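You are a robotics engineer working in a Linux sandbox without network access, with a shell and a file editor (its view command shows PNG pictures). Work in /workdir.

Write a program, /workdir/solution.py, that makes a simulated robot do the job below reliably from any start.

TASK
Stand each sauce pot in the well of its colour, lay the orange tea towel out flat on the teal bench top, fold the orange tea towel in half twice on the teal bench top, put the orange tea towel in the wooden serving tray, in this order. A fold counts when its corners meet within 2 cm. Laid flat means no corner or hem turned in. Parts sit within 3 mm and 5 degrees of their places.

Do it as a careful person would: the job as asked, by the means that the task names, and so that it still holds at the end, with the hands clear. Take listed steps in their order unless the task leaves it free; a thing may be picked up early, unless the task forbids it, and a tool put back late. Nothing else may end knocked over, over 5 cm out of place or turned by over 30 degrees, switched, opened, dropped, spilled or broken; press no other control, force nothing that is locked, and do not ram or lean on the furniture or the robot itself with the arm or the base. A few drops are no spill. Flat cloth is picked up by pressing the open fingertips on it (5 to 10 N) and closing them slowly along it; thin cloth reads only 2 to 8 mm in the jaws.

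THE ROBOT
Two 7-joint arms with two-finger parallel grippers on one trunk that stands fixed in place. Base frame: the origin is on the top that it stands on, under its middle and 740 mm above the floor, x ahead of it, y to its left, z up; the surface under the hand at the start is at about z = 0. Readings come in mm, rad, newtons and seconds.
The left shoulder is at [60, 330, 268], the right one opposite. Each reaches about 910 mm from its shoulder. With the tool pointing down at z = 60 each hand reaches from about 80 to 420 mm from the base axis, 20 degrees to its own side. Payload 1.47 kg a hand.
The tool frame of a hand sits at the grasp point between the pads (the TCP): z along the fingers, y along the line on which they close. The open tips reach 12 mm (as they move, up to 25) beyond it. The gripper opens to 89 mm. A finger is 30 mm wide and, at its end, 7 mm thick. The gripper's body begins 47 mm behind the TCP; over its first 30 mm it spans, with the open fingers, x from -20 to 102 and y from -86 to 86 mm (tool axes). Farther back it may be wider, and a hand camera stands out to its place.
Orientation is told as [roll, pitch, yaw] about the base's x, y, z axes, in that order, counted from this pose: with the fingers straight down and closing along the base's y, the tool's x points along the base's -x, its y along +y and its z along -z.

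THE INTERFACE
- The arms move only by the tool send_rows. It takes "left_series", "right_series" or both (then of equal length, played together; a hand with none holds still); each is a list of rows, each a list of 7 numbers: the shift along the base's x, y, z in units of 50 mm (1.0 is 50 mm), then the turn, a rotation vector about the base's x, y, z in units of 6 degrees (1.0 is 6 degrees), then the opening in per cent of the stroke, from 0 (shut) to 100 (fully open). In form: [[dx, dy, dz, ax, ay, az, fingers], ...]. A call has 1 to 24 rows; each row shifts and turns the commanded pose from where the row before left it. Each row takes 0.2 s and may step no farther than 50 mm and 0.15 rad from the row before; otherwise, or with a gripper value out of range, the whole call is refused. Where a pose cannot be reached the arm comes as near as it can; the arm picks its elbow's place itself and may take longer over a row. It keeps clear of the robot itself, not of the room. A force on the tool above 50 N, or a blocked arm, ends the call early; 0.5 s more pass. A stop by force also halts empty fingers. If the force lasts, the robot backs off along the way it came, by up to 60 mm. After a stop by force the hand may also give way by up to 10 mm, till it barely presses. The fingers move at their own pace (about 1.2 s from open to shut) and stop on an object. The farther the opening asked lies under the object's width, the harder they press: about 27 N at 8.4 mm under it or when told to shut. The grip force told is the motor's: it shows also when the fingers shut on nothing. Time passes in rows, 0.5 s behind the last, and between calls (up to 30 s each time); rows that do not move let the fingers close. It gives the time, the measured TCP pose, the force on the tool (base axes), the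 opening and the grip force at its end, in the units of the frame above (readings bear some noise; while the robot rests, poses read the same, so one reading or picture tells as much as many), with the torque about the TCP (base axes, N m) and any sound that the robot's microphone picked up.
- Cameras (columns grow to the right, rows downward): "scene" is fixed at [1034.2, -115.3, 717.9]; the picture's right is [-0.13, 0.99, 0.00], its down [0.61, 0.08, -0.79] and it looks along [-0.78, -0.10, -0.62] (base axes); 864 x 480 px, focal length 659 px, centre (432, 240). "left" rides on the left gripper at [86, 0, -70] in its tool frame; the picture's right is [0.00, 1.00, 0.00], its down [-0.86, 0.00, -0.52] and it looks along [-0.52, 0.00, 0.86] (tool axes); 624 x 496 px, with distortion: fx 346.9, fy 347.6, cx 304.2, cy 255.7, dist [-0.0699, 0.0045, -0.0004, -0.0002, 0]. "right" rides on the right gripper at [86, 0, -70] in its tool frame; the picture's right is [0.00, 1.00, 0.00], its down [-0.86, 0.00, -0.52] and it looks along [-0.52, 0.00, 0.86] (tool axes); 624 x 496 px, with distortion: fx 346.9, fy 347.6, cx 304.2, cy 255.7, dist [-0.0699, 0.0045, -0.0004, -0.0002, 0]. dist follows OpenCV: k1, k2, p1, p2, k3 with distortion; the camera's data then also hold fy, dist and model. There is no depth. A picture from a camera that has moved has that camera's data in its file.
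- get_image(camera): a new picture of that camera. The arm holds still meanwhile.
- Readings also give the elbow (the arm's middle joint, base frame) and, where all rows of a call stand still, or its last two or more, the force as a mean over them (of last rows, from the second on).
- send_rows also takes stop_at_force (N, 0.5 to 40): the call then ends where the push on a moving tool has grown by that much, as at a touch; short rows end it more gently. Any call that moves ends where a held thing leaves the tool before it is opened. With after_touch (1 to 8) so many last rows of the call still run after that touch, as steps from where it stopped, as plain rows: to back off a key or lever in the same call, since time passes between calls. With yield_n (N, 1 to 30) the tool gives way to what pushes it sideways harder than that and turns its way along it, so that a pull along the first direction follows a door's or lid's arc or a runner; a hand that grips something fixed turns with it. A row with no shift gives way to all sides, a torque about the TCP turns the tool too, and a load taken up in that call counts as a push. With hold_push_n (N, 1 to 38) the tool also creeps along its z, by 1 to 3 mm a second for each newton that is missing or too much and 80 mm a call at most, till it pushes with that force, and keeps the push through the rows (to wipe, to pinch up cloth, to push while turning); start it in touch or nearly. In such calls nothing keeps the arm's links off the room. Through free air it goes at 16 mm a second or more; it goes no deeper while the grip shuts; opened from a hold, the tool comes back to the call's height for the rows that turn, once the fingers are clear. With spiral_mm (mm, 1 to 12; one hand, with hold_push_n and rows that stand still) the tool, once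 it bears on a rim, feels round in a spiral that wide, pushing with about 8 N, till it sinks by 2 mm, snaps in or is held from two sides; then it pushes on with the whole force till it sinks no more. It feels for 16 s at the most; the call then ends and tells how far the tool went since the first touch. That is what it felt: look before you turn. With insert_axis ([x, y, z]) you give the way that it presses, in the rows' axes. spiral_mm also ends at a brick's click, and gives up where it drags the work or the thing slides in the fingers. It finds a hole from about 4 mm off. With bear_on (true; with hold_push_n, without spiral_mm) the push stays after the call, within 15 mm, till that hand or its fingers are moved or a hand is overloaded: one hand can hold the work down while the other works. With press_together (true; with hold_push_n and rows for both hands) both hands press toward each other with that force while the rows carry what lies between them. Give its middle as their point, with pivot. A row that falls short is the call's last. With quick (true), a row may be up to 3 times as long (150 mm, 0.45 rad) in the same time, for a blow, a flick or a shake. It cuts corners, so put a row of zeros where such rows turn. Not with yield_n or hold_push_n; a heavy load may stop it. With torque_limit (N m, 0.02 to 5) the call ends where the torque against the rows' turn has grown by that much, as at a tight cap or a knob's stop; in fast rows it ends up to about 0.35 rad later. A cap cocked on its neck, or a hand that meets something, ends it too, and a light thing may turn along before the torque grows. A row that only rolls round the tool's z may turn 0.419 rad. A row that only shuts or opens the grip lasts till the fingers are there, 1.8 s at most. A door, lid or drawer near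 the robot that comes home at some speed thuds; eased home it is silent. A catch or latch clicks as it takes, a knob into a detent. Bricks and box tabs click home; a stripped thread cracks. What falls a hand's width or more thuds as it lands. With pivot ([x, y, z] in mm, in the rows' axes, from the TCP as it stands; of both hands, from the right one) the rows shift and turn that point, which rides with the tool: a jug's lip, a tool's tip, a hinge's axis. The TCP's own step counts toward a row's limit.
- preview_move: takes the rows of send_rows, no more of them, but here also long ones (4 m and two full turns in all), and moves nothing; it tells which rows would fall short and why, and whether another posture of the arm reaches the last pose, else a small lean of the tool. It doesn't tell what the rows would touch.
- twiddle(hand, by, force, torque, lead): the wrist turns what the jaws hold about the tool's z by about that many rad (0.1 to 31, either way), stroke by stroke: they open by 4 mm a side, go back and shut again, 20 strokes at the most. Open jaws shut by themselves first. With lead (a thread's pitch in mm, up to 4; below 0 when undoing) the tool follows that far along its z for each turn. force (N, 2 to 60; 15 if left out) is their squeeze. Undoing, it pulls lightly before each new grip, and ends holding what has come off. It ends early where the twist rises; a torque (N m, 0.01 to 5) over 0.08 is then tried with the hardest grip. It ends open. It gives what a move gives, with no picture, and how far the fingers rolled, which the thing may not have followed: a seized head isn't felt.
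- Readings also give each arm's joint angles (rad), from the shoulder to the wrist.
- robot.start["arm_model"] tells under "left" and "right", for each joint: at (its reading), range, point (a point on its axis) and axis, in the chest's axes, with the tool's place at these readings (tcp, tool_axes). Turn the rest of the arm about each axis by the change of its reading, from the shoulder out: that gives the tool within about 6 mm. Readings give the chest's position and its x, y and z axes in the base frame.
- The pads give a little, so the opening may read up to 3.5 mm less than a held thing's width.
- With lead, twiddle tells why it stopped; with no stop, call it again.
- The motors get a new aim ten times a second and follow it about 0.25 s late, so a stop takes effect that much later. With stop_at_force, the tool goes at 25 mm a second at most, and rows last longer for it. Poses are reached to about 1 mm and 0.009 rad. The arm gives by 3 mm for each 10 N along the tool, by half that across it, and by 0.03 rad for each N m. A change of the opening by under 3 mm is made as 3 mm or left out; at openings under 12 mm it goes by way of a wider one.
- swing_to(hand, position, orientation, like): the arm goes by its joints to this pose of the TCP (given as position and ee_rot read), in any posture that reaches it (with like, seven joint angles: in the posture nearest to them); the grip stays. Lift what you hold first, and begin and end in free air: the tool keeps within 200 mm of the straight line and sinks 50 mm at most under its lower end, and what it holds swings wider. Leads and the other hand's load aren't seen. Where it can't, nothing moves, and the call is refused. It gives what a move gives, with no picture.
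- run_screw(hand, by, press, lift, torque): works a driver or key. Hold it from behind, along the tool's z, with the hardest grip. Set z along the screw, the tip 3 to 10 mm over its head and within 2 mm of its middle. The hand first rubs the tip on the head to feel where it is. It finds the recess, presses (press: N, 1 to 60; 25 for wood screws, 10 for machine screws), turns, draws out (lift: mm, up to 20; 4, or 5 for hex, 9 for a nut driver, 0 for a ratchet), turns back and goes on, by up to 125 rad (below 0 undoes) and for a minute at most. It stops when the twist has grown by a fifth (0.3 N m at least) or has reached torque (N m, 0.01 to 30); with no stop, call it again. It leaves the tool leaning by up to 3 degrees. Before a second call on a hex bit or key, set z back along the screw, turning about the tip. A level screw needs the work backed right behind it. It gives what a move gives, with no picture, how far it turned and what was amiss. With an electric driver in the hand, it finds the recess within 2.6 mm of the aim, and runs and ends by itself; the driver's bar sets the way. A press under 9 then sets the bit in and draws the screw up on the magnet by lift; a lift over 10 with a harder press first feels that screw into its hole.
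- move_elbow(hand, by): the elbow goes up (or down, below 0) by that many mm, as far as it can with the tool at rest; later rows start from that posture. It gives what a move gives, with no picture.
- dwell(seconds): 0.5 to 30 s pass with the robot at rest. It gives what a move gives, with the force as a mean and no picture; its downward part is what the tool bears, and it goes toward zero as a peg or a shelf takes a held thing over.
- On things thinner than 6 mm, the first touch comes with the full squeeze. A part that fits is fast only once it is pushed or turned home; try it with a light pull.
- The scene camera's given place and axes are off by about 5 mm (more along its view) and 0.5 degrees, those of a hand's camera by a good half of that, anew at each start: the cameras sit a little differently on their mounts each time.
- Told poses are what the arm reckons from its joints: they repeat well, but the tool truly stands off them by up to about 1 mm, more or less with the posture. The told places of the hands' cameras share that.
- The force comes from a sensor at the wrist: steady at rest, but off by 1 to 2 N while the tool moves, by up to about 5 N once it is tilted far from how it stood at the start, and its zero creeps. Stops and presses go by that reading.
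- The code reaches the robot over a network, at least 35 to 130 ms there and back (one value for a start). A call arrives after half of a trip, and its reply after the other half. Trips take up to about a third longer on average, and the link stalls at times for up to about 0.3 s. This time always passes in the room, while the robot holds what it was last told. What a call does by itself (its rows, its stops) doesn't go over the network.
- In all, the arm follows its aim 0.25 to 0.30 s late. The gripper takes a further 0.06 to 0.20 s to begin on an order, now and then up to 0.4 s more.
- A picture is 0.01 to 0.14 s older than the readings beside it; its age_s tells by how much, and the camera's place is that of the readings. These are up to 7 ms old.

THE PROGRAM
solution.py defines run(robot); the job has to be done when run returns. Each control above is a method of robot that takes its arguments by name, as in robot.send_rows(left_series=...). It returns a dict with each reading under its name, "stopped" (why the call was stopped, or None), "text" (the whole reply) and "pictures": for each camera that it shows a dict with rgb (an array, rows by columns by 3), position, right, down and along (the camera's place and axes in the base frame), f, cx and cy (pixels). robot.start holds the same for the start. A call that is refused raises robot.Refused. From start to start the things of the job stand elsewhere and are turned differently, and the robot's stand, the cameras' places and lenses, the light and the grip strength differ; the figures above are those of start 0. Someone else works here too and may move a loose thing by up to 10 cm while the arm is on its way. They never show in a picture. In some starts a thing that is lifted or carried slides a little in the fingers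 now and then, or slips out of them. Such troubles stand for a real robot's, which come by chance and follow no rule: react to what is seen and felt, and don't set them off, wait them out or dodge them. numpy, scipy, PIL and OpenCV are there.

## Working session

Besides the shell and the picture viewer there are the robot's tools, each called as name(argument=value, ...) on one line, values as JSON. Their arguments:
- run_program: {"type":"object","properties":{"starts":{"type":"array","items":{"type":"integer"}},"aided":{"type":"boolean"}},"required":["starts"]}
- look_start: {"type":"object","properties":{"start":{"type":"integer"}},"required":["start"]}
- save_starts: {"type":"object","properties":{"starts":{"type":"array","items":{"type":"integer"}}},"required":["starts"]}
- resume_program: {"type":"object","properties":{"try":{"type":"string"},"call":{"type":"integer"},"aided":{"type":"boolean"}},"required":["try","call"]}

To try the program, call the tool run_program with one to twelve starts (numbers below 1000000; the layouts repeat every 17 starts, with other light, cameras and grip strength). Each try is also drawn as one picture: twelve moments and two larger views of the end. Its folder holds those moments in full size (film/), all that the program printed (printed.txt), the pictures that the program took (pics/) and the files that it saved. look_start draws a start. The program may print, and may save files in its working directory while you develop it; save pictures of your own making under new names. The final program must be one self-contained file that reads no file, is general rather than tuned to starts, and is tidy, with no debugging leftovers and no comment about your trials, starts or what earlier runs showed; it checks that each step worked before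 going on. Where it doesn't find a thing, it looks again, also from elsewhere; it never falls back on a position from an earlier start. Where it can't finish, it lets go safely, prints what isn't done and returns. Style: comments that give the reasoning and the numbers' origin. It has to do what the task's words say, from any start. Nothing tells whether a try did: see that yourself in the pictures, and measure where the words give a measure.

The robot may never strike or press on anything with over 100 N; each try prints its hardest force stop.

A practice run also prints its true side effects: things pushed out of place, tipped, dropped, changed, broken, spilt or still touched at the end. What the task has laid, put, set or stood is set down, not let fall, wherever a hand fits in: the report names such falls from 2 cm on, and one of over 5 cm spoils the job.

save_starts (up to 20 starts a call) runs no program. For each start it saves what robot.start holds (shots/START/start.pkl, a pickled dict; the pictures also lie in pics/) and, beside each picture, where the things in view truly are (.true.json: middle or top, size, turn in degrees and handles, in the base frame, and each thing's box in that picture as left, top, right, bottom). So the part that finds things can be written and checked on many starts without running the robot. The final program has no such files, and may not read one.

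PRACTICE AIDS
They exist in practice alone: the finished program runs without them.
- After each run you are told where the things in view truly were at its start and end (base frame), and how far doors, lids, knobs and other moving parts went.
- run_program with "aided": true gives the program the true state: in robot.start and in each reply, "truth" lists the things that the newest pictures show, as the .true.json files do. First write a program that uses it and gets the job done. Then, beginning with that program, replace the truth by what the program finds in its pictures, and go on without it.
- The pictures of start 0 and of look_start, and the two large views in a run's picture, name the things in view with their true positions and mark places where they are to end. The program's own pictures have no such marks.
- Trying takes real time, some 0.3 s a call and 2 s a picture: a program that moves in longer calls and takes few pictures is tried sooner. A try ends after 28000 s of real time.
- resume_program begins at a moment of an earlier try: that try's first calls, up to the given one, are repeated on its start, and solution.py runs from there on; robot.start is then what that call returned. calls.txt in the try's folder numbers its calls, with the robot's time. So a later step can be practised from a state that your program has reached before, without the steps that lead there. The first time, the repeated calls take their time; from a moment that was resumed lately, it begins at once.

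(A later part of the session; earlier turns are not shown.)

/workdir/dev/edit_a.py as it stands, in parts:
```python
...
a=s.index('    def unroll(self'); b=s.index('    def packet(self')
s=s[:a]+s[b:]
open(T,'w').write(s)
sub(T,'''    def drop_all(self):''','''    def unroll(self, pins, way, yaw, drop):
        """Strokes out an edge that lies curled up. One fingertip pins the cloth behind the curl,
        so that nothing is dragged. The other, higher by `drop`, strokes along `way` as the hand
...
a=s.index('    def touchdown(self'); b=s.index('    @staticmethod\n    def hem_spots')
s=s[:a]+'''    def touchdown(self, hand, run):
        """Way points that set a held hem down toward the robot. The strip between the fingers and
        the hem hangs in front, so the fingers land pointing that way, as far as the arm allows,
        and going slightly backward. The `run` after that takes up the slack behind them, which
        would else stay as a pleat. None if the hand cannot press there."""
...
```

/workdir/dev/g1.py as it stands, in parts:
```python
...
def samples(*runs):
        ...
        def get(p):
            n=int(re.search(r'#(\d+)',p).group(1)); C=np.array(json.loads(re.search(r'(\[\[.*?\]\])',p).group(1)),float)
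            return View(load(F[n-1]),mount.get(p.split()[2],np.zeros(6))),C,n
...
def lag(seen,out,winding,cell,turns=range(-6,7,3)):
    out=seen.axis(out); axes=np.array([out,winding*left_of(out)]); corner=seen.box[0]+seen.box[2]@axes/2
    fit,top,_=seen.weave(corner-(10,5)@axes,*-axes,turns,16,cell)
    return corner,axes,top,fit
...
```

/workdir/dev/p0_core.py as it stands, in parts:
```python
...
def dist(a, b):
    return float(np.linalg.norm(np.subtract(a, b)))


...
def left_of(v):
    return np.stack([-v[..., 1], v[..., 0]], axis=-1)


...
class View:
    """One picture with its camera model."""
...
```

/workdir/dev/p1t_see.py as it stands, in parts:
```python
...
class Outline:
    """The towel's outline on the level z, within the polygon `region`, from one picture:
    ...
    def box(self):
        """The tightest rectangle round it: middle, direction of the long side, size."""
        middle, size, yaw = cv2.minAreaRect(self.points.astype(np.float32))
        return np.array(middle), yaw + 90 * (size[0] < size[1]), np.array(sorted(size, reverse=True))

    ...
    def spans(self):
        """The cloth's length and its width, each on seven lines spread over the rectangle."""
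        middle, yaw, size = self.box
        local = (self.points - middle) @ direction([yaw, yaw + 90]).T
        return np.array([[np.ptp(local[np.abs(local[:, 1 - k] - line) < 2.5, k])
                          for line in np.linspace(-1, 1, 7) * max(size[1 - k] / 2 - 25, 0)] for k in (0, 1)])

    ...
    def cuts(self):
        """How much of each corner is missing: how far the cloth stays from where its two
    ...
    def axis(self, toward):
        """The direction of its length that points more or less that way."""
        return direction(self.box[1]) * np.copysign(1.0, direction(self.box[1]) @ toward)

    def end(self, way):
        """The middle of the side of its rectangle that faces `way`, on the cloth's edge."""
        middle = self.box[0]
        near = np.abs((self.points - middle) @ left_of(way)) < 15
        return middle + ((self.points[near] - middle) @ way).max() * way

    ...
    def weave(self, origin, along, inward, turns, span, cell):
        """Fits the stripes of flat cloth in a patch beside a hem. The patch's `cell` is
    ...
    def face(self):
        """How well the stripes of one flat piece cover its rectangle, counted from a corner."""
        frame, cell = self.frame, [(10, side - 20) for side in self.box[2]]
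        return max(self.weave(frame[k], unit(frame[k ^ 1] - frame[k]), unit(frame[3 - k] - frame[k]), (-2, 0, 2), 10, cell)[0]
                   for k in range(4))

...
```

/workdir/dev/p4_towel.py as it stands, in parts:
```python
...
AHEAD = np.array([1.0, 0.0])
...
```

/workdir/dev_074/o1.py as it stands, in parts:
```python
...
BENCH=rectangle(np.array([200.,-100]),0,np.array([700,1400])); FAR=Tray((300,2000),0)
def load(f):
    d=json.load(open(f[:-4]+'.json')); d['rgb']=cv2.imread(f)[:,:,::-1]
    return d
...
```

```bash
cd /workdir && cat dev/p2_room.py && grep -h 'landing\|SPREAD [34]' runs/077_*/log.txt runs/074_*/log.txt | cut -c1-120
```

```text
# ------------------------------------------------- keeping clear of the room

# The fence stands about 205 mm behind the origin. Poses are chosen so that an upright
# elbow stays before the first x; no move is made that takes it past the second.
REAR_PLANNED, REAR_NEVER = -135.0, -180.0


def tip_length(gap):
    """How far the fingertips reach beyond the TCP. The fingers swing on 55 mm links:
    12 mm when open and at most 25, as the interface says."""
    return np.sqrt(55.0 ** 2 - (35.5 - (STROKE - gap) / 2) ** 2) - 30.0


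def elbow_rear(x, sideways):
    """The rearmost x of the elbow's housing, which reaches 60 mm round the joint and
    120 mm along its axis; `sideways` is that axis' x."""
    return x - 60.0 - 60.0 * np.abs(sideways)


def hand_points(gap):
    """Points on the outside of the hand, in its tool frame."""
    tip, half = tip_length(gap), gap / 2
    blocks = [((-15, 0, 15), (half, half + 8), (tip, tip - 20)),       # pads
              ((-15, 15), (half + 20,), (tip - 42,)),                  # finger roots
              ((-20, 20), (half + 42,), (-47, -77)),                   # knuckles
              ((70, 86, 102), (0, 20), (-47, -90)),                    # camera
              ((-38, 38), (0, 55), (-80, -150)),                       # body
              ((-70,), (20,), (-85, -130)),                            # box on its back
              ((-45, 45), (25,), (-200, -260)), ((0,), (50,), (-200, -260))]   # wrist
    points = np.array([p for block in blocks for p in itertools.product(*block)], float)
    return np.r_[points, points * [1, -1, 1]]


class Room(Arms):
    """The arms together with what is known of the bench and the things on it."""

    def __init__(self, robot):
        super().__init__(robot)
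        self.bench, self.tray, self.heap = None, None, []
        self.pots = {}                                        # colour: (place, height of its foot)
        self.load = dict.fromkeys(HANDS, np.zeros((0, 3)))    # a held pot, in the tool frame

    def posts(self, without=()):
        """Upright cylinders to keep off, as rows of x, y, radius, bottom, top."""
        posts = [(0, 0, 52, 0, 60), (20, 0, 40, 55, 112), (-70, 0, 40, 55, 112),
                 (-15, 0, 28, 0, 900)]                        # the mast between the arms
        for x, y, _ in self.shoulder.values():
            posts += [(x, y, 64, 0, 14), (x, y, 48, 0, 200), (x, y, 78, 190, 330)]
        posts += [(*place, POT_RADIUS, 0, foot + POT_HEIGHT)
                  for colour, (place, foot) in self.pots.items() if colour not in without]
        return np.array(posts + ([] if "towel" in without else self.heap), float)

    def room_at(self, points, without=()):
        """The least distance from the points to the posts and the tray."""
        posts, z = self.posts(without), points[:, 2:]
        aside = np.linalg.norm(points[:, None, :2] - posts[:, :2], axis=2) - posts[:, 2]
        room = np.max([aside, z - posts[:, 4], posts[:, 3] - z], axis=0).min()
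        for shape, top in ((self.tray.footprint, RIM_Z), (self.tray.box, WALL_Z)) if self.tray else ():
            room = min(room, np.maximum(-depth_in(shape, points), z[:, 0] - top).min())
        return float(room)

    def clearance(self, pose, gap, without=()):
        return self.room_at(pose.p + hand_points(gap) @ pose.axes.T, without)

    def room_in_tray(self, pose, gap):
        """The hand's clearance, where its fingers may reach into the tray."""
        points = pose.p + hand_points(gap) @ pose.axes.T
        return self.room_at(points[(depth_in(self.tray.box, points) < 10) | (points[:, 2] > WALL_Z + 4)])

    def wrist(self, hand, pose):
        """The wrist joint as seen from the shoulder. It lies 247 mm behind the TCP and
        76 mm to the side, in the upright plane of the arm (arm_model)."""
        along = pose.axes[:, 2]
        flange = pose.p - 247.0 * along - self.shoulder[hand]
        return flange + 76.0 * unit(np.cross(np.cross(UP, flange), along))

    def stretch(self, hand, pose):
        return float(np.linalg.norm(self.wrist(hand, pose)))

    def rear(self, hand, pose):
        """How far back the elbow reaches when it stands over the line from shoulder to
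        wrist; the upper arm is 298 mm long and the forearm 351 mm (arm_model)."""
        wrist = self.wrist(hand, pose)
        span, level = np.linalg.norm(wrist), np.linalg.norm(wrist[:2])
        opened = np.arccos(np.clip((298.0 ** 2 + span ** 2 - 351.0 ** 2) / (2 * 298.0 * span), -1, 1))
        out = 298.0 * np.cos(np.arctan2(wrist[2], level) + opened)
        return elbow_rear(self.shoulder[hand][0] + out * wrist[0] / level, wrist[1] / level)

    def in_reach(self, hand, pose, far=628.0):
        """The arm spans 134 to 648 mm. Folded up, or with its wrist over its own foot, it
        pushes its elbow back toward the fence. The robot keeps a wrist 180 mm from the
        other arm's shoulder."""
        wrist = self.wrist(hand, pose)
        return (160 < np.linalg.norm(wrist) < far and wrist[:2] @ direction(self.bearing(hand, pose.p)) > 60
                and abs(self.twist(hand, pose)) < 155 and self.rear(hand, pose) > REAR_PLANNED
                and dist((pose.p - 200 * pose.axes[:, 2])[:2], self.shoulder[other(hand)][:2]) > 190)

    def route(self, hand, start, goal, z=0.0, near=190.0):
        """Way points on an arc round the hand's own shoulder, at the height z or more:
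        a straight line might pass too near the arm's foot."""
        ends = [np.array([dist(p.p[:2], self.shoulder[hand][:2]), self.bearing(hand, p.p),
                          self.twist(hand, p), max(p.p[2], z), *p.lean]) for p in (start, goal)]
        legs = max(1 if near < 200 else 2, int(np.ceil(abs(ends[1][1] - ends[0][1]) / 28.0)))
        way = []
        for k in range(legs + 1):
            radius, bearing, twist, height, *lean = ends[0] + (ends[1] - ends[0]) * k / legs
            radius = max(radius, near) if 0 < k < legs else radius
            place = self.shoulder[hand][:2] + radius * direction(bearing)
            way.append(Pose(at(place, height), bearing + 180 + twist, lean))
        return way[0 if start.p[2] < z - 3 else 1:] + ([goal] if goal.p[2] < z else [])

    def along(self, hand, start, way):
        """Poses every 30 mm or 15 degrees along the way points."""
        poses = []
        for a, b in zip([start] + way, way):
            a, b = self.unwound(hand, a), self.unwound(hand, b)
            count = int(max(dist(a.p, b.p) / 30, abs(a.yaw - b.yaw) / 15)) + 2
            poses += [a.toward(b, s) for s in np.linspace(0, 1, count)[1:]]
        return poses

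    def clear_route(self, hand, start, goal, gap, load, without=()):
        """The lowest route on which the hand, and the tool-frame points of its `load`,
        keep 12 mm off everything, or as much as they have at its ends; else None."""
        points = np.r_[hand_points(gap), load]

        def room(pose):
            return self.room_at(pose.p + points @ pose.axes.T, without)

        need = min(12.0, room(start) - 1, room(goal) - 1)
        back = min(REAR_PLANNED, self.rear(hand, start), self.rear(hand, goal)) - 12

        def clear(first, way):
            return all(room(p) > need and self.rear(hand, p) > back for p in self.along(hand, first, way))

        def arc(first, last):
            shapes = itertools.product((0.0, 115.0, 150.0, 190.0, 260.0, 330.0), (190.0, 280.0, 380.0))
            ways = (self.route(hand, first, last, z, near) for z, near in shapes)
            return next((way for way in ways if clear(first, way)), None)

        def way_out(pose):
            """Between the mast and an arm's foot no arc may fit; a straight line leads out forward."""
            changes = itertools.product((160, 80), (0, 70, -70), (110, 40), (0, 40, -40), (0.0, 0.5, 1.0))
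            exits = (Pose(pose.p + shift, pose.yaw + turn, part * pose.lean) for *shift, turn, part in changes)
            return next((p for p in exits if self.in_reach(hand, p) and clear(pose, [p])), pose) if pose.p[0] < 150 else pose

        way = arc(start, goal)
        if way is None and min(start.p[0], goal.p[0]) < 150:
            first, last = way_out(start), way_out(goal)
            way = arc(first, last)
            way = way and [first] + way + [goal]
        return way

    def foresee(self, hand, joints, poses):
        """For the arm following the poses from these joints: how far back its elbow
        reaches at each, and a cost that is under 1.5 where the elbow stays upright, off
        the fence and every joint off its stop."""
        chain = self.chain[hand]
        track = chain.follow(joints, poses)
        points, axes = (np.array(part) for part in zip(*(chain.state(q)[:2] for q in track)))
        rear = elbow_rear(points[:, 3, 0], axes[:, 3, 0])
        elbow, wrist = (points[:, k, :2] - points[0, 0, :2] for k in (3, 5))
        aside = (elbow * left_of(wrist)).sum(axis=1) / np.linalg.norm(wrist, axis=1)
        spare = np.minimum(track - chain.range[:, 0], chain.range[:, 1] - track).min(axis=1)
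        cost = ((np.maximum(REAR_PLANNED - rear, 0) / 15) ** 2 + (aside / 100) ** 2
                + (track[:, 2] / 1.2) ** 2 + (np.maximum(0.15 - spare, 0) / 0.06) ** 2)
        return rear, float(cost.max())

    def prepare(self, hand, way):
        """Where the hand is in free air, swivels the elbow to the posture from which the
        arm follows the way best. Returns the cost that is left."""
        here = self.pose(hand)
        poses = self.along(hand, here, way)
        body = here.p + np.r_[hand_points(self.gap[hand]), self.load[hand]] @ here.axes.T
        room = min(self.room_at(body), body[:, 2].min(), 50.0)
        for _ in range(3):
            cost = self.foresee(hand, self.joints(hand), poses)[1]
            if cost < 1.5 or room < 20:
                break
            options = [(self.foresee(hand, q, poses)[1], q) for q in self.chain[hand].swivels(self.joints(hand), room / 2)]
            least, like = min(options, key=lambda o: o[0], default=(cost, None))
            if least > cost - 0.6 or not self.swing(hand, here, like):
                break
            LOG("   swivel", hand, cost, least, self.off(hand, here))
            cost = least
        return cost

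    def move(self, paths, step=48.0, **options):
        for hand, path in paths.items():
            poses = self.along(hand, self.pose(hand), [path] if isinstance(path, Pose) else list(path))
            rear = self.foresee(hand, self.joints(hand), poses)[0]
            if rear.min() < min(REAR_NEVER, rear[0] - 3):
                LOG("   FENCE", hand, rear[0], rear.min(), poses[0].p, poses[-1].p)
                return "the elbow would meet the fence"
        return super().move(paths, step, **options)

    def travel(self, hand, goal, step=48.0, without=()):
        """Takes the hand to the goal if there is a way; tells whether it got there. A way
        that no one posture serves is taken leg by leg."""
        if self.off(hand, goal) < 2:
            return True
        way = self.clear_route(hand, self.pose(hand), goal, self.gap[hand], self.load[hand], without)
        if way is None:
            return False
        legs = [way] if self.prepare(hand, way) < 2.5 else [[pose] for pose in way]
        for leg in legs:
            if len(legs) > 1:
                self.prepare(hand, leg)
            if not self.reaches({hand: leg}) or self.move({hand: leg}, step):
                return False
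        return self.off(hand, goal) < 8

    def rest_pose(self, hand):
        """High up on the hand's own side, out of the other hand's way and view."""
        bearing = 48.0 * np.sign(self.shoulder[hand][1])
        return Pose(at(self.shoulder[hand][:2] + 400 * direction(bearing), 380), bearing + 180)

    def rise(self, hand):
        """Takes the hand up and nearer to upright, as far as the arm can; tells whether it moved."""
        here, gap = self.pose(hand), self.gap[hand]
        outward = at(direction(self.bearing(hand, here.p)), 0)
        need = min(self.clearance(here, gap, ("towel",)) - 1, 10.0)
        for up, out, part in itertools.product((120, 50), (0, -50, 50), (1.0, 0.5, 0.0)):
            pose = Pose(here.p + up * UP + out * outward, here.yaw, part * here.lean)
            if (all(self.clearance(p, gap, ("towel",)) > need for p in self.along(hand, here, [pose]))
                    and self.stretch(hand, pose) < 640 and self.reaches({hand: pose}) and not self.move({hand: pose})):
                return True
        return False

    def park(self, hand):
        """Where there is no route the hand rises first. It swings by the joints only from
        high up, since a swing may sink by 50 mm and stray by 200."""
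        goal = self.rest_pose(hand)
        for _ in range(5):
            if (self.off(hand, goal) < 15 or self.travel(hand, goal)
                    or self.pose(hand).p[2] > 220 and self.swing(hand, goal) or not self.rise(hand)):
                return

    def viewpoint(self, hand, target, distance, twist, lean=0.0):
        """A pose whose camera has the target at that distance, 18 degrees off the
        fingers' direction: in the upper part of the picture, clear of the fingers."""
        pose = Pose(np.zeros(3), self.bearing(hand, target) + 180 + twist, (lean, 0))
        sight = np.array([86.0, 0, -70]) + distance * np.array([-0.31, 0, 0.95])
        return pose.to(target - pose.axes @ sight)

    def look_at(self, hand, target, distance, twists=(0, 50, -50, 100, -100), leans=(0, 20, -20, -40)):
        """A picture of the target from the first viewpoint that the hand can take."""
        self.park(other(hand))
        self.gap[hand] = STROKE
        for lean, twist in itertools.product(leans, twists):
            pose = self.viewpoint(hand, target, distance, twist, lean)
            if (self.in_reach(hand, pose) and self.clearance(pose, self.gap[hand]) > 10
                    and self.travel(hand, pose)):
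                return self.look(hand)
        return None

    def nearer_hand(self, place):
        return min(HANDS, key=lambda h: dist(place[:2], self.shoulder[h][:2]))


def other(hand):
    return HANDS[1 - HANDS.index(hand)]
SPREAD 3 (17) [[437,-189,1],[442,-193,12],[439,-179,3],[440,-194,2]]
  landing [-0.6,-0.8] (([389,102,262] -89.4 [0.0,0.0]) ([277,-48,47] -89.1 [0.0,-20.0])) 270
SPREAD 4 (18) [[216,-30,7],[220,-16,18],[213,-29,11],[217,-24,9]]
SPREAD 3 (21) [[402,-68,2],[413,-85,2],[411,-77,1],[411,-87,6]]
  landing [-0.28,0.96] (([323,284,262] 26 [10.8,-5.3]) ([264,472,45] -18.7 [0.0,40.0])) 89.9
SPREAD 4 (20) [[326,509,10],[332,499,8],[326,504,7],[337,493,15]]
SPREAD 3 (22) [[410,-173,1],[414,-183,11],[409,-163,3],[414,-178,2]]
  landing [-0.44,-0.9] (([347,265,262] -90.6 [0.04,-4.0]) ([264,99,47] -90.8 [0.0,-20.0])) 270
SPREAD 4 (22) [[201,105,7],[206,124,16],[201,104,13],[201,111,8]]
SPREAD 3 (15) [[420,-207,5],[422,-208,2],[420,-202,1],[424,-210,13]]
  landing [-0.32,-0.95] (([283,347,261] -90.2 [0.0,-16.0]) ([224,169,45] -90.2 [0.0,-40.0])) 270
SPREAD 4 (13) [[155,173,12],[156,174,8],[157,170,7],[155,176,18]]
SPREAD 3 (24) [[414,-67,2],[417,-87,2],[415,-82,1],[421,-88,10]]
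  landing [-0.72,0.69] (([379,325,262] 47.1 [0.0,0.0]) ([240,461,45] 10.1 [3.9,40.0])) 90
SPREAD 4 (24) [[271,515,13],[280,509,8],[274,508,7],[293,508,18]]
SPREAD 3 (29) [[422,-38,3],[421,-16,1],[410,-12,7],[420,-38,1]]
  landing [-0.99,0.13] (([390,484,262] 57.6 [0.0,0.0]) ([217,507,47] 34.2 [0.0,-10.0])) 90
SPREAD 4 (394) [[550,418,10],[209,584,7],[224,580,16],[524,349,32]]
SPREAD 3 (27) [[393,-153,4],[394,-175,3],[389,-170,1],[390,-173,22]]
  landing [0.03,1.0] (([167,13,262] 69.8 [0.0,0.0]) ([175,187,47] 49.5 [7.8,-10.0])) 90
SPREAD 3 (21) [[398,-76,13],[406,-87,1],[408,-91,2],[403,-71,2]]
  landing [-0.71,0.7] (([388,332,262] 45.3 [0.0,0.0]) ([250,468,45] 9.52 [0.0,40.0])) 90
SPREAD 4 (18) [[290,519,17],[296,511,7],[299,511,8],[285,523,8]]
SPREAD 3 (6) [[412,-178,5],[416,-181,2],[414,-177,1],[415,-180,5]]
  landing [-0.3,0.95] (([327,189,262] -45.4 [0.0,0.0]) ([273,356,47] -55.4 [-4.5,-10.0])) 89.9
SPREAD 4 (11) [[324,414,23],[325,414,16],[324,416,16],[330,411,24]]
```

```bash
cd /workdir/dev && cat > h3.py <<'E'
from g1 import *
def lag2(seen,out,side,cell,turns=(-2,0,2),span=14):
    out=seen.axis(out); axes=np.array([out,left_of(out)*np.sign(left_of(out)@side)]); corner=seen.box[0]+seen.box[2]@axes/2
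    fit,top,_=seen.weave(corner-(8,5)@axes,*-axes,turns,span,cell)
    return (seen.end(out)-top)@out,fit
cells=[((13,100),(9,50)),((13,140),(9,120))]
for name,way,s,C0,p,C1,n in samples('074','077','081'):
    t=name[:12]+' way %2.0f'%way[1]
    for out,lo,up in((-way,3,2),(way,0,1)):
        t+=' | true %3.0f z%2.0f:'%((C0[lo]-C0[up])[:2]@out,C0[up,2])
        for c in cells: t+=' %5.1f'%lag2(s,out,AHEAD,c)[0]
    d=(C1[2]-C1[3])[:2]@way
    print(t,' || d %3.0f spread %2.0f'%(d,max(dist(a,b) for a in C1 for b in C1)))
E
sed -i 's/^    L=open(d+.\/log.txt.).read().split(.\\n.)/    if not __import__("os").path.exists(d+"\/log.txt"): continue\n&/' g1.py; timeout 500 python3 h3.py
```

```text
Traceback (most recent call last):
  File "/workdir/dev/h3.py", line 11, in <module>
    for c in cells: t+=' %5.1f'%lag2(s,out,AHEAD,c)[0]
                                           ^^^^^
NameError: name 'AHEAD' is not defined
```

```bash
cd /workdir/dev && sed -i 's/^cells=/AHEAD=np.array([1.,0]); cells=/' h3.py; timeout 500 python3 h3.py
```

```text
074_start68 way  1 | true   1 z 3:  -5.9  -7.9 | true  -1 z 3:   4.1   6.1  || d  19 spread 23
074_start74 way  1 | true  -5 z 2:  -5.6  -3.6 | true   5 z10:   2.3   2.4  || d  17 spread 19
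074_start77 way  1 | true  -0 z 4:   4.6   4.6 | true   4 z 2:   0.2   0.2  || d   5 spread 21
074_start81 way  1 | true   3 z 3:  -3.7  -3.7 | true   2 z 2:   6.2   6.2  || d  20 spread 22
074_start83 way  1 | true   2 z 7:   6.0   4.0 | true  11 z 3:  -4.9  -4.9  || d   2 spread  6
077_start84 way  1 | true  -2 z 2:  -2.5  -0.5 | true   4 z 6:   0.9   0.9  || d  24 spread 30
077_start85 way  1 | true  -6 z 3:  -2.1  -4.1 | true   6 z 2:   7.5   5.5  || d  14 spread 17
077_start86 way  1 | true  -5 z 7:   4.6   4.6 | true   9 z 2:   0.8   2.8  || d  19 spread 21
077_start87 way  1 | true   1 z 2:   4.5   4.5 | true   6 z 3:  -0.0  -2.0  || d  18 spread 25
077_start88 way  1 | true  -6 z 3:   4.2   4.2 | true  11 z 4:   2.7   2.7  || d  25 spread 30
077_start91 way  1 | true -10 z 1:  -5.0  -5.0 | true   5 z 2:   8.0   8.0  || d  20 spread 22
077_start93 way  1 | true   2 z 9:   6.0   4.0 | true  13 z 3:  -0.0  -0.0  || d   3 spread 15
077_start94 way  1 | true  -3 z 2:   5.3   7.3 | true   4 z 2:   0.3   0.3  || d  21 spread 24
077_start96 way  1 | true   7 z14:  -1.1  -1.1 | true   1 z 2:   4.1   4.1  || d  -4 spread 29
077_start98 way  1 | true  -4 z 1:   0.3   0.3 | true   2 z 5:  -0.3  -0.2  || d  20 spread 25
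077_start98 way  1 | true -22 z 6:  -7.6  -7.6 | true  10 z16:   4.2   2.2  || d  20 spread 27
081_start104 way -1 | true   2 z 3:  -2.6  -2.7 | true  -8 z 2:   5.7   5.7  || d  13 spread 19
081_start105 way -1 | true   6 z 4:   3.4   3.4 | true  -8 z 2:   4.2   4.2  || d   2 spread 14
081_start106 way -1 | true   8 z12:  -1.1  -3.1 | true  -2 z 2:   2.2   2.2  || d  -2 spread  8
081_start107 way -1 | true  -1 z 7:   5.8   5.8 | true  12 z14:  -1.4  -1.4  || d  17 spread 19
081_start107 way -1 | true  -3 z 2:  -3.3  -3.3 | true  12 z19:   7.2   7.2  || d  14 spread 24
081_start109 way -1 | true   5 z 5:  -1.5  -3.5 | true   0 z 7:   5.9   5.9  || d  -3 spread 12
081_start112 way -1 | true   8 z11:  -0.5  -0.5 | true  -4 z 3:   4.0   6.0  || d  -3 spread 10
081_start114 way -1 | true  14 z 3:  -5.7  -5.7 | true   1 z16:   5.9   5.9  || d   3 spread 17
081_start115 way -1 | true  -6 z 6:  -6.0  -4.0 | true   8 z14:   7.1   7.1  || d  17 spread 18
081_start116 way -1 | true   0 z 2:   4.7   2.7 | true   1 z 2:  -2.0  -2.0  || d   2 spread 18
081_start117 way -1 | true   8 z 2:   1.7  -0.3 | true  -1 z 3:   4.4   4.4  || d   2 spread 19
```

```bash
cd /workdir/dev && cat > h4.py <<'E'
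from g1 import *
AHEAD=np.array([1.,0])
def lag2(seen,out,side,cell,turns=(-2,0,2),span=14):
    out=seen.axis(out); axes=np.array([out,left_of(out)*np.sign(left_of(out)@side)]); corner=seen.box[0]+seen.box[2]@axes/2
    fit,top,_=seen.weave(corner-(8,5)@axes,*-axes,turns,span,cell)
    return (seen.end(out)-top)@out,fit
def flat_before(name,n):
    d='/workdir/runs/'+name; L=open(d+'/log.txt').read().split('\n')
    F=sorted((f for f in glob.glob(d+'/pics/*.png') if '/000_' not in f),key=lambda f:int(f.split('/')[-1].split('_')[0]))
    mount={l.split()[2]:np.array(json.loads(re.search(r'\[.*?\]',l).group())) for l in L if l.startswith('mount')}
    best=None
    for l in L:
        if l.startswith('  pic'):
            last=l
            if int(re.search(r'#(\d+)',l).group(1))>=n: break
        if l.startswith('STATE 1'): best=last
    k=int(re.search(r'#(\d+)',best).group(1))
    return Outline(View(load(F[k-1]),mount.get(best.split()[2],np.zeros(6))),BENCH,FAR,2.)
rows=[]
for name,way,s,C0,p,C1,n in samples('074','077','081'):
    f=flat_before(name,n)
    fl=[np.mean([lag2(f,o,sd,((13,100),(9,90)))[0] for sd in (AHEAD,-AHEAD)]) for o in (-way,way)]
    st=[lag2(s,o,AHEAD,((13,100),(9,50)))[0] for o in (-way,way)]
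    corner,axes,top,fit=lag(p,way,np.sign(left_of(way)@AHEAD),((13,100),(9,50)))
    l=axes@(corner-top); d=(C1[2]-C1[3])[:2]@way
    sp=max(dist(a,b) for a in C1 for b in C1); sp2=max(dist(a[:2],b[:2]) for a in C1 for b in C1)
    rows.append((sp,'%s flat %5.1f %5.1f strip %5.1f %5.1f (true %3.0f %3.0f) | lag %5.1f %5.1f corr %5.1f true %3.0f %3.0f z %2.0f d %3.0f 2D %2.0f 3D %2.0f | lack %3.0f %3.0f cut %2.0f face %.2f'%(name[:12].ljust(12),*fl,*st,(C0[3]-C0[2])[:2]@-way,(C0[0]-C0[1])[:2]@way,*l,l[0]-(fl[0]-fl[1])/2,(C1[:,:2]@way).max()-C1[3,:2]@way,C1[:,0].max()-C1[3,0],C1[3,2],d,sp2,sp,*(np.array([200,140])-p.spans.min(1)),p.cuts.max(),p.face())))
for r in sorted(rows): print(r[1])
E
timeout 550 python3 h4.py
```

```text
074_start83  flat   5.2  -3.5 strip   6.0  -4.9 (true   2  11) | lag   6.0   3.0 corr   1.6 true   3   1 z  5 d   2 2D  5 3D  6 | lack   7   8 cut  4 face 0.89
081_start106 flat  -2.0   3.5 strip  -1.1   2.2 (true   8  -2) | lag   0.1   2.7 corr   2.8 true   3   6 z  8 d  -2 2D  8 3D  8 | lack   3   4 cut  5 face 0.89
081_start112 flat  -3.4   5.9 strip  -0.5   4.0 (true   8  -4) | lag   2.0   2.9 corr   6.7 true   5   3 z  9 d  -3 2D  9 3D 10 | lack   4   4 cut  8 face 0.89
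081_start109 flat  -1.4   5.1 strip  -1.5   5.9 (true   5   0) | lag  -2.2  12.8 corr   1.1 true   2   9 z 10 d  -3 2D  9 3D 12 | lack   3   0 cut  5 face 0.90
081_start105 flat  -1.3   8.9 strip   3.4   4.2 (true   6  -8) | lag   6.0  -3.0 corr  11.1 true  12   0 z  8 d   2 2D 13 3D 14 | lack   0   1 cut  6 face 0.89
077_start93  flat   6.6  -0.9 strip   6.0  -0.0 (true   2  13) | lag  10.2  -1.0 corr   6.4 true   8   0 z 13 d   3 2D  9 3D 15 | lack   5   4 cut  3 face 0.91
077_start85  flat   0.6   5.2 strip  -2.1   7.5 (true  -6   6) | lag  10.0   9.0 corr  12.3 true  14   0 z 12 d  14 2D 15 3D 17 | lack   1   2 cut  6 face 0.83
081_start114 flat   2.1   7.1 strip  -5.7   5.9 (true  14   1) | lag   1.8  10.7 corr   4.3 true   3  11 z 18 d   3 2D 11 3D 17 | lack   3   5 cut 10 face 0.86
081_start116 flat   5.1  -0.1 strip   4.7  -2.0 (true   0   1) | lag   5.7  12.9 corr   3.1 true   2   7 z 13 d   2 2D 15 3D 18 | lack   0   2 cut  4 face 0.87
081_start115 flat  -2.3   4.3 strip  -6.0   7.1 (true  -6   8) | lag  15.8   7.5 corr  19.1 true  17   2 z  7 d  17 2D 18 3D 18 | lack   4   4 cut  9 face 0.64
081_start117 flat  -0.2   5.4 strip   1.7   4.4 (true   8  -1) | lag  -2.0   5.0 corr   0.8 true   7   8 z 18 d   2 2D  8 3D 19 | lack   4   3 cut  4 face 0.89
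081_start104 flat  -2.8   6.8 strip  -2.6   5.7 (true   2  -8) | lag  12.5  -4.9 corr  17.4 true  13   1 z 12 d  13 2D 18 3D 19 | lack   2   0 cut  6 face 0.90
074_start74  flat  -3.4   3.8 strip  -5.6   2.3 (true  -5   5) | lag   8.3  11.1 corr  11.9 true  17   4 z 16 d  17 2D 18 3D 19 | lack   2  -1 cut 10 face 0.75
081_start107 flat   8.3  -2.1 strip   5.8  -1.4 (true  -1  12) | lag  22.0   5.0 corr  16.8 true  17   3 z  9 d  17 2D 19 3D 19 | lack  11  -4 cut 21 face 0.80
074_start77  flat  10.1   0.4 strip   4.6   0.2 (true  -0   4) | lag   5.8  20.9 corr   0.9 true   5  10 z 13 d   5 2D 21 3D 21 | lack  -3  -0 cut  6 face 0.85
077_start86  flat   7.2  -3.1 strip   4.6   0.8 (true  -5   9) | lag  22.6  -2.0 corr  17.5 true  19   2 z  6 d  19 2D 21 3D 21 | lack   9   3 cut 10 face 0.80
074_start81  flat  -2.3   4.5 strip  -3.7   6.2 (true   3   2) | lag  10.0   5.0 corr  13.4 true  20   4 z 12 d  20 2D 20 3D 22 | lack   1   1 cut  8 face 0.74
077_start91  flat   0.5   6.2 strip  -5.0   8.0 (true -10   5) | lag  14.0   5.0 corr  16.8 true  20   0 z 11 d  20 2D 21 3D 22 | lack   1   2 cut  7 face 0.87
074_start68  flat  -4.1   3.6 strip  -5.9   4.1 (true   1  -1) | lag   4.4   8.0 corr   8.3 true  19   6 z  6 d  19 2D 23 3D 23 | lack  -4   4 cut  8 face 0.72
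077_start94  flat   5.8  -1.0 strip   5.3   0.3 (true  -3   4) | lag  24.0  -5.0 corr  20.6 true  21   0 z 10 d  21 2D 22 3D 24 | lack   8   5 cut 14 face 0.83
081_start107 flat  -2.0   9.9 strip  -3.3   7.2 (true  -3  12) | lag   7.9   6.9 corr  13.9 true  18   0 z 16 d  14 2D 20 3D 24 | lack   3   2 cut  6 face 0.90
077_start98  flat   5.6  -4.1 strip   0.3  -0.3 (true  -4   2) | lag  24.2  -0.5 corr  19.3 true  20   0 z  9 d  20 2D 25 3D 25 | lack   3   3 cut 18 face 0.83
077_start87  flat   4.8  -1.8 strip   4.5  -0.0 (true   1   6) | lag  20.0   4.8 corr  16.7 true  18   6 z 12 d  18 2D 25 3D 25 | lack   7   5 cut 19 face 0.79
077_start98  flat   6.4   1.1 strip  -7.6   4.2 (true -22  10) | lag  20.0   3.0 corr  17.3 true  20   4 z 22 d  20 2D 22 3D 27 | lack   1   4 cut  8 face 0.80
077_start96  flat  -1.1   7.9 strip  -1.1   4.1 (true   7   1) | lag  -4.4  10.0 corr   0.1 true   0  12 z  7 d  -4 2D 29 3D 29 | lack  -2   2 cut  7 face 0.87
077_start88  flat   7.3  -3.4 strip   4.2   2.7 (true  -6  11) | lag  26.1   3.7 corr  20.7 true  25   2 z  7 d  25 2D 30 3D 30 | lack   6  -2 cut 18 face 0.85
077_start84  flat   6.4  -2.7 strip  -2.5   0.9 (true  -2   4) | lag  26.1  -0.7 corr  21.6 true  24   0 z  7 d  24 2D 30 3D 30 | lack   4   4 cut 23 face 0.86
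```

```bash
cd /workdir/dev && cat o1.py pl.py pk.py | cut -c1-220; cat ed1.py; sed -n 1,60p mock.py | cut -c1-200; ls ../shots | head -30 | tr '\n' ' '
```

```text
import sys, json, numpy as np, cv2, time
sys.path.insert(0,'/workdir/dev'); from mont import mont
exec(''.join(open('/workdir/dev/'+f).read() for f in ('p0_core.py','p1_see.py','p1t_see.py')))
_s=open('/workdir/dev/p4_towel.py').read(); HEM_IN,END_IN=40.,45.
import textwrap; exec(textwrap.dedent(_s[_s.index('    def hem_spots'):_s.index('    def hands_at')]))
BENCH=rectangle(np.array([200.,-100]),0,np.array([700,1400])); FAR=Tray((300,2000),0)
def load(f):
    d=json.load(open(f[:-4]+'.json')); d['rgb']=cv2.imread(f)[:,:,::-1]
    return d
def draw(f, cell=1.3, half=(190,270), bench=BENCH, tray=FAR):
    v=View(load(f)); o=Outline(v,bench,tray); draw.o=o
    mid=o.box[0] if o.found else np.array([350,-300.])
    g=Grid(mid-half,mid+half,cell)
    im=(v.sample(v.colour,at(g.xy,2)).clip(0,1)*255).astype(np.uint8)[:,:,::-1].copy()
    px=lambda p:tuple(int(round(c)) for c in g.index(p)[::-1])
    draw.px=px
    if o.found:
        for p,fr in zip(o.points[::2],o.free[::2]):
            c,r=px(p)
            if 0<=r<im.shape[0] and 0<=c<im.shape[1]: im[r,c]=(0,255,0) if fr else (255,0,255)
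        for c in o.corners: cv2.circle(im,px(c.place),2,(255,0,0),-1)
        for h in o.hems:
            for m in h.marks: cv2.circle(im,px(m+6*h.first[1]*(1+(h.first[0]@left_of(h.first[1])>0))),2,(0,0,0) if h.first[0]@left_of(h.first[1])>0 else (255,255,0),-1)
            cv2.putText(im,'%.2f/%d'%(h.score,len(h.marks)),px(h.marks[0]),0,.35,(255,255,255),1)
            sp=hem_spots(o,h)
            for p in sp or (): d=20*h.first[1]; cv2.line(im,px(p-d),px(p+d),(255,0,0),2)
        if o.share>=.8:
            for c,u in zip(o.frame,o.cuts): cv2.putText(im,'%.0f'%u,px(c),0,.4,(255,255,255),1)
        cv2.putText(im,'%.2f %s %s'%(o.share,o.box[2].round().astype(int),o.spans.min(1).round().astype(int)),(30,28),0,0.4,(0,255,255),1)
    for x in range(-200,800,100): cv2.putText(im,str(x),(0,int(g.index((x,0))[0])+4),0,.35,(255,255,255),1)
    for y in range(-900,900,100): cv2.putText(im,'|'+str(y),(int(g.index((0,y))[1])-2,im.shape[0]-4),0,.35,(255,255,255),1)
    cv2.putText(im,'/'.join([p for p in f.split('/') if p not in('runs','pics','','workdir')])[:-4],(30,14),0,0.4,(0,255,255),1)
    return im
if __name__=='__main__':
    mont(sys.argv[1],[draw(f,cell=float(sys.argv[3])) for f in sys.argv[4:]],int(sys.argv[2]))
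import sys,re,glob,json,numpy as np
for r in sorted(glob.glob('/workdir/runs/%s_*'%sys.argv[1]),key=lambda r:int(r.split('start')[1])):
    o=[r.split('_')[-1][5:]+':']; n=0
    for l in open(r+'/log.txt'):
        v=[np.array(json.loads(x)) for x in re.findall(r'\[[-0-9.,e]+\]',l)]; w=l.split()
        if l.startswith('mount'): o.append('m%s%s/%s'%(w[2][0],w[3],w[-1]))
        if l.startswith(('plan','relay')): lean=w[5]; n+=1
        if n>8: break
        if l.startswith('take') and len(v)>1: o.append('| %s%s L%s s%s'%(w[1][0],w[2][0],lean,w[3])+(' e%.1f'%np.linalg.norm(v[0]-v[2][:2]) if len(v)>2 else ''))
        if l.startswith('rim'): o.append('d'+w[w.index('drop')+1]+(str((v[3]-v[2]).round().astype(int).tolist()).replace(' ','') if len(v)>3 else ''))
        if l.startswith('lowered'): o.append('z%.0f'%v[0][2])
        if l.startswith('spiral'): o.append('SPIRAL'+w[1])
        if l.startswith('no hover'): o.append('nohover')
        if 'left the tool' in l: o.append('SLIP')
        if l.startswith('area'): break
    print(' '.join(o))
"""pk.py out RUN lo hi: for each KEEP, the picture then, and the next STATE picture"""
import sys,glob,re; sys.path.insert(0,'/workdir/dev')
from o1 import *
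ims=[]
for d in sorted(glob.glob('/workdir/runs/%s*'%sys.argv[2])):
    L=open(d+'/log.txt').read().split('\n')
    F=sorted((f for f in glob.glob(d+'/pics/*.png') if '/000_' not in f),key=lambda f:int(f.split('/')[-1].split('_')[0]))
    def im(l,txt,pts=()):
        f=F[int(re.search(r'#(\d+)',l).group(1))-1]; v=View(load(f)); s=.5
        i=cv2.resize(cv2.imread(f),None,fx=s,fy=s,interpolation=cv2.INTER_AREA)
        m=re.search(r'(\[\[.*?\]\])',l)
        for k,p in enumerate(json.loads(m.group(1)) if m else []): cv2.putText(i,str(k),tuple((v.project(np.array(p,float))*s).astype(int).tolist()),0,.45,(255,0,0),2)
        for p in pts: cv2.circle(i,tuple((v.project(np.array(list(p)+[2.]))*s).astype(int).tolist()),4,(0,0,0),2)
        cv2.putText(i,txt,(2,12),0,.45,(255,255,255),1); return i[:170]
    for i,l in enumerate(L):
        if l.startswith('KEEP') and L[i+1].startswith('  next'):
            e=next(k for k in range(i,len(L)) if L[k].startswith(('STATE','GIVEUP','done')))
            pin=[json.loads(re.search(r'\[.*?\]',x).group())[:2] for x in L[i:e] if x.startswith('  pinch')]
            b=max(k for k in range(e) if L[k].startswith('  pic '))
            ims+=[im(L[i-1],d[-2:]+' '+L[i-1].split()[4]+' '+l.split()[1]+' '+' '.join(L[i+1].split()[-2:]),pin),im(L[b],'after' if pin else 'skipped')]
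mont(sys.argv[1],ims[int(sys.argv[3]):int(sys.argv[4])],6)
import re
def sub(path, old, new, n=1):
    s = open(path).read()
    assert s.count(old) == n, (path, s.count(old), old[:60])
    open(path, 'w').write(s.replace(old, new))
def between(path, a, b, new):
    s = open(path).read()
    i = s.index(a); j = s.index(b, i)
    open(path, 'w').write(s[:i] + new + s[j:])
"""Crude kinematic stand-in for the robot: only for catching programming errors."""
import sys, pickle, json, numpy as np, cv2, runpy, os
from scipy.spatial.transform import Rotation as Rot
G = runpy.run_path('/workdir/solution.py'); View=G['View']; at=G['at']; direction=G['direction']; rectangle=G['rectangle']
R0=np.diag([-1.,1,-1])
COL={'red':(195,85,77),'white':(238,238,228),'green':(108,160,95),'yellow':(220,183,80)}
SAID=set()
def once(*a):
    if (a[0],a[1]//15) not in SAID: SAID.add((a[0],a[1]//15)); print(*a)
class Cloth:
    def __init__(s,c,k):
        s.n=(16,11); U=np.stack(np.meshgrid(np.linspace(-199,199,16),np.linspace(-134,134,11),indexing='ij'),-1).reshape(-1,2); s.U=U
        a=k*1.1; W=U@direction([a*57,a*57+90]); s.X=at(c+np.c_[50*np.sin(W[:,0]/70)+.1*W[:,1],90*np.sin(W[:,1]/90)+.1*W[:,0]],1.)
        if os.environ.get('FLAT'): s.X=at(np.array([355,-340.])+U[:,::-1]*(1.04,1),1.)
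        s.D=np.linalg.norm(U[:,None]-U,axis=2); s.I,s.J=np.nonzero(np.triu(s.D<40,1)); s.L=s.D[s.I,s.J]; s.pin={}
    def step(s,tips):
        if not s.pin and s.X[:,2].max()<3: return
        X=s.X; N=len(X)
        for _ in range(8):
            X[:,2]=np.maximum(X[:,2]-12,1)
            for it in range(8):
                d=X[s.J]-X[s.I]; l=np.linalg.norm(d,axis=1)+1e-6; e=(l-s.L)/l; air=(X[s.I,2]>3)|(X[s.J,2]>3); c=(np.where(e>0,e,np.maximum(e,-1)*.5*air))[:,None]*d*.22
                w=np.where(X[:,2]>3,1,.5)
                for k in range(3): X[:,k]+=w*(np.bincount(s.I,c[:,k],N)-np.bincount(s.J,c[:,k],N))
                for h,(i,o) in s.pin.items():
                    d=X-tips[h]; l=np.linalg.norm(d,axis=1)+1e-6; X[:]=tips[h]+d*np.minimum(1,s.D[i]/l)[:,None]
                for h,(i,o) in s.pin.items(): X[i]=tips[h]
                X[:,2]=np.maximum(X[:,2],1)
    def taut(s,tips):
        return len(s.pin)==2 and np.linalg.norm(tips['left']-tips['right'])>s.D[s.pin['left'][0],s.pin['right'][0]]
class Robot:
    class Refused(Exception): pass
    def __init__(s,k):
        s.start=pickle.load(open(f'/workdir/shots/{k}/start.pkl','rb')); s.t=0; s.calls=0
        T={x['name']:x for x in json.load(open(f'/workdir/shots/{k}/pics/000_scene.true.json'))['things']}
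        s.p={h:np.array(s.start[h+'_position']) for h in('left','right')}; s.R={h:R0.copy() for h in s.p}; s.g={h:89. for h in s.p}
        s.pots={c:at(T[n+' sauce pot']['centre'],0) for c,n in zip(COL,('chilli','garlic','mint','mango'))}
        s.tray=G['Tray'](T['serving tray']['top'][:2],T['serving tray']['yaw']+90); s.held={}
        s.bench=rectangle(np.array(T.get('teal bench top',{'top':{5:[150,150],7:[200,-100]}.get(k%17,[180,50])})['top'][:2]),0,np.array([690,1290]))
        s.ch={h:G['Chain'](s.start['arm_model'][h],np.array(s.start['chest position'])) for h in s.p}; s.q={h:np.array(s.start[h+'_joint angles']) for h in s.p}; s.rear=0; s.swings=0
        s.cloth=Cloth(np.array(T['orange tea towel']['centre'][:2]),k)
    def reply(s,stopped=None):
        r={'stopped':stopped,'text':'every row is in reach','time':s.t,'pictures':{},'truth':[{'name':'towel','own_corners':s.cloth.X[[0,10,165,175]].round().tolist()}]}; s.calls+=1
        for h in s.p:
            y=330 if h=='left' else -330
            tw=G['wrap'](G['Pose'].of(s.p[h],s.R[h]).yaw-G['heading'](s.p[h][:2]-[60,y])-180)
            r.update({h+'_position':s.p[h].round(1).tolist(),h+'_ee_rot':Rot.from_matrix(s.R[h]@R0).as_euler('xyz').tolist(),h+'_opening':s.g[h],h+'_contact_force':[0,0,0],h+'_torque':[0,0,0],h+'_mean
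        return r
    def send_rows(s,left_series=None,right_series=None,**k):
        json.dumps([left_series,right_series,k])
        if left_series and right_series: assert len(left_series)==len(right_series)
        for n in range(len(left_series or right_series)):
            for h,rows in (('left',left_series),('right',right_series)):
                if rows is None: continue
                assert 1<=len(rows)<=24
                r=rows[n]
                q=3 if k.get('quick') else 1
                assert np.linalg.norm(r[:3])<=q and np.radians(6*np.linalg.norm(r[3:6]))<=.15*q and 0<=r[6]<=100,r
                s.p[h]=s.p[h]+50*np.array(r[:3]); s.R[h]=Rot.from_rotvec(6*np.array(r[3:6]),degrees=True).as_matrix()@s.R[h]
                s.q[h]=s.ch[h].solve(s.q[h],s.p[h],s.R[h])[0]; P,A,t,_=s.ch[h].state(s.q[h]); s.rear=min(s.rear,G['elbow_rear'](P[3,0],A[3,0]))
0 1 10 11 12 13 14 15 16 2 3 4 5 6 7 8 9 
```

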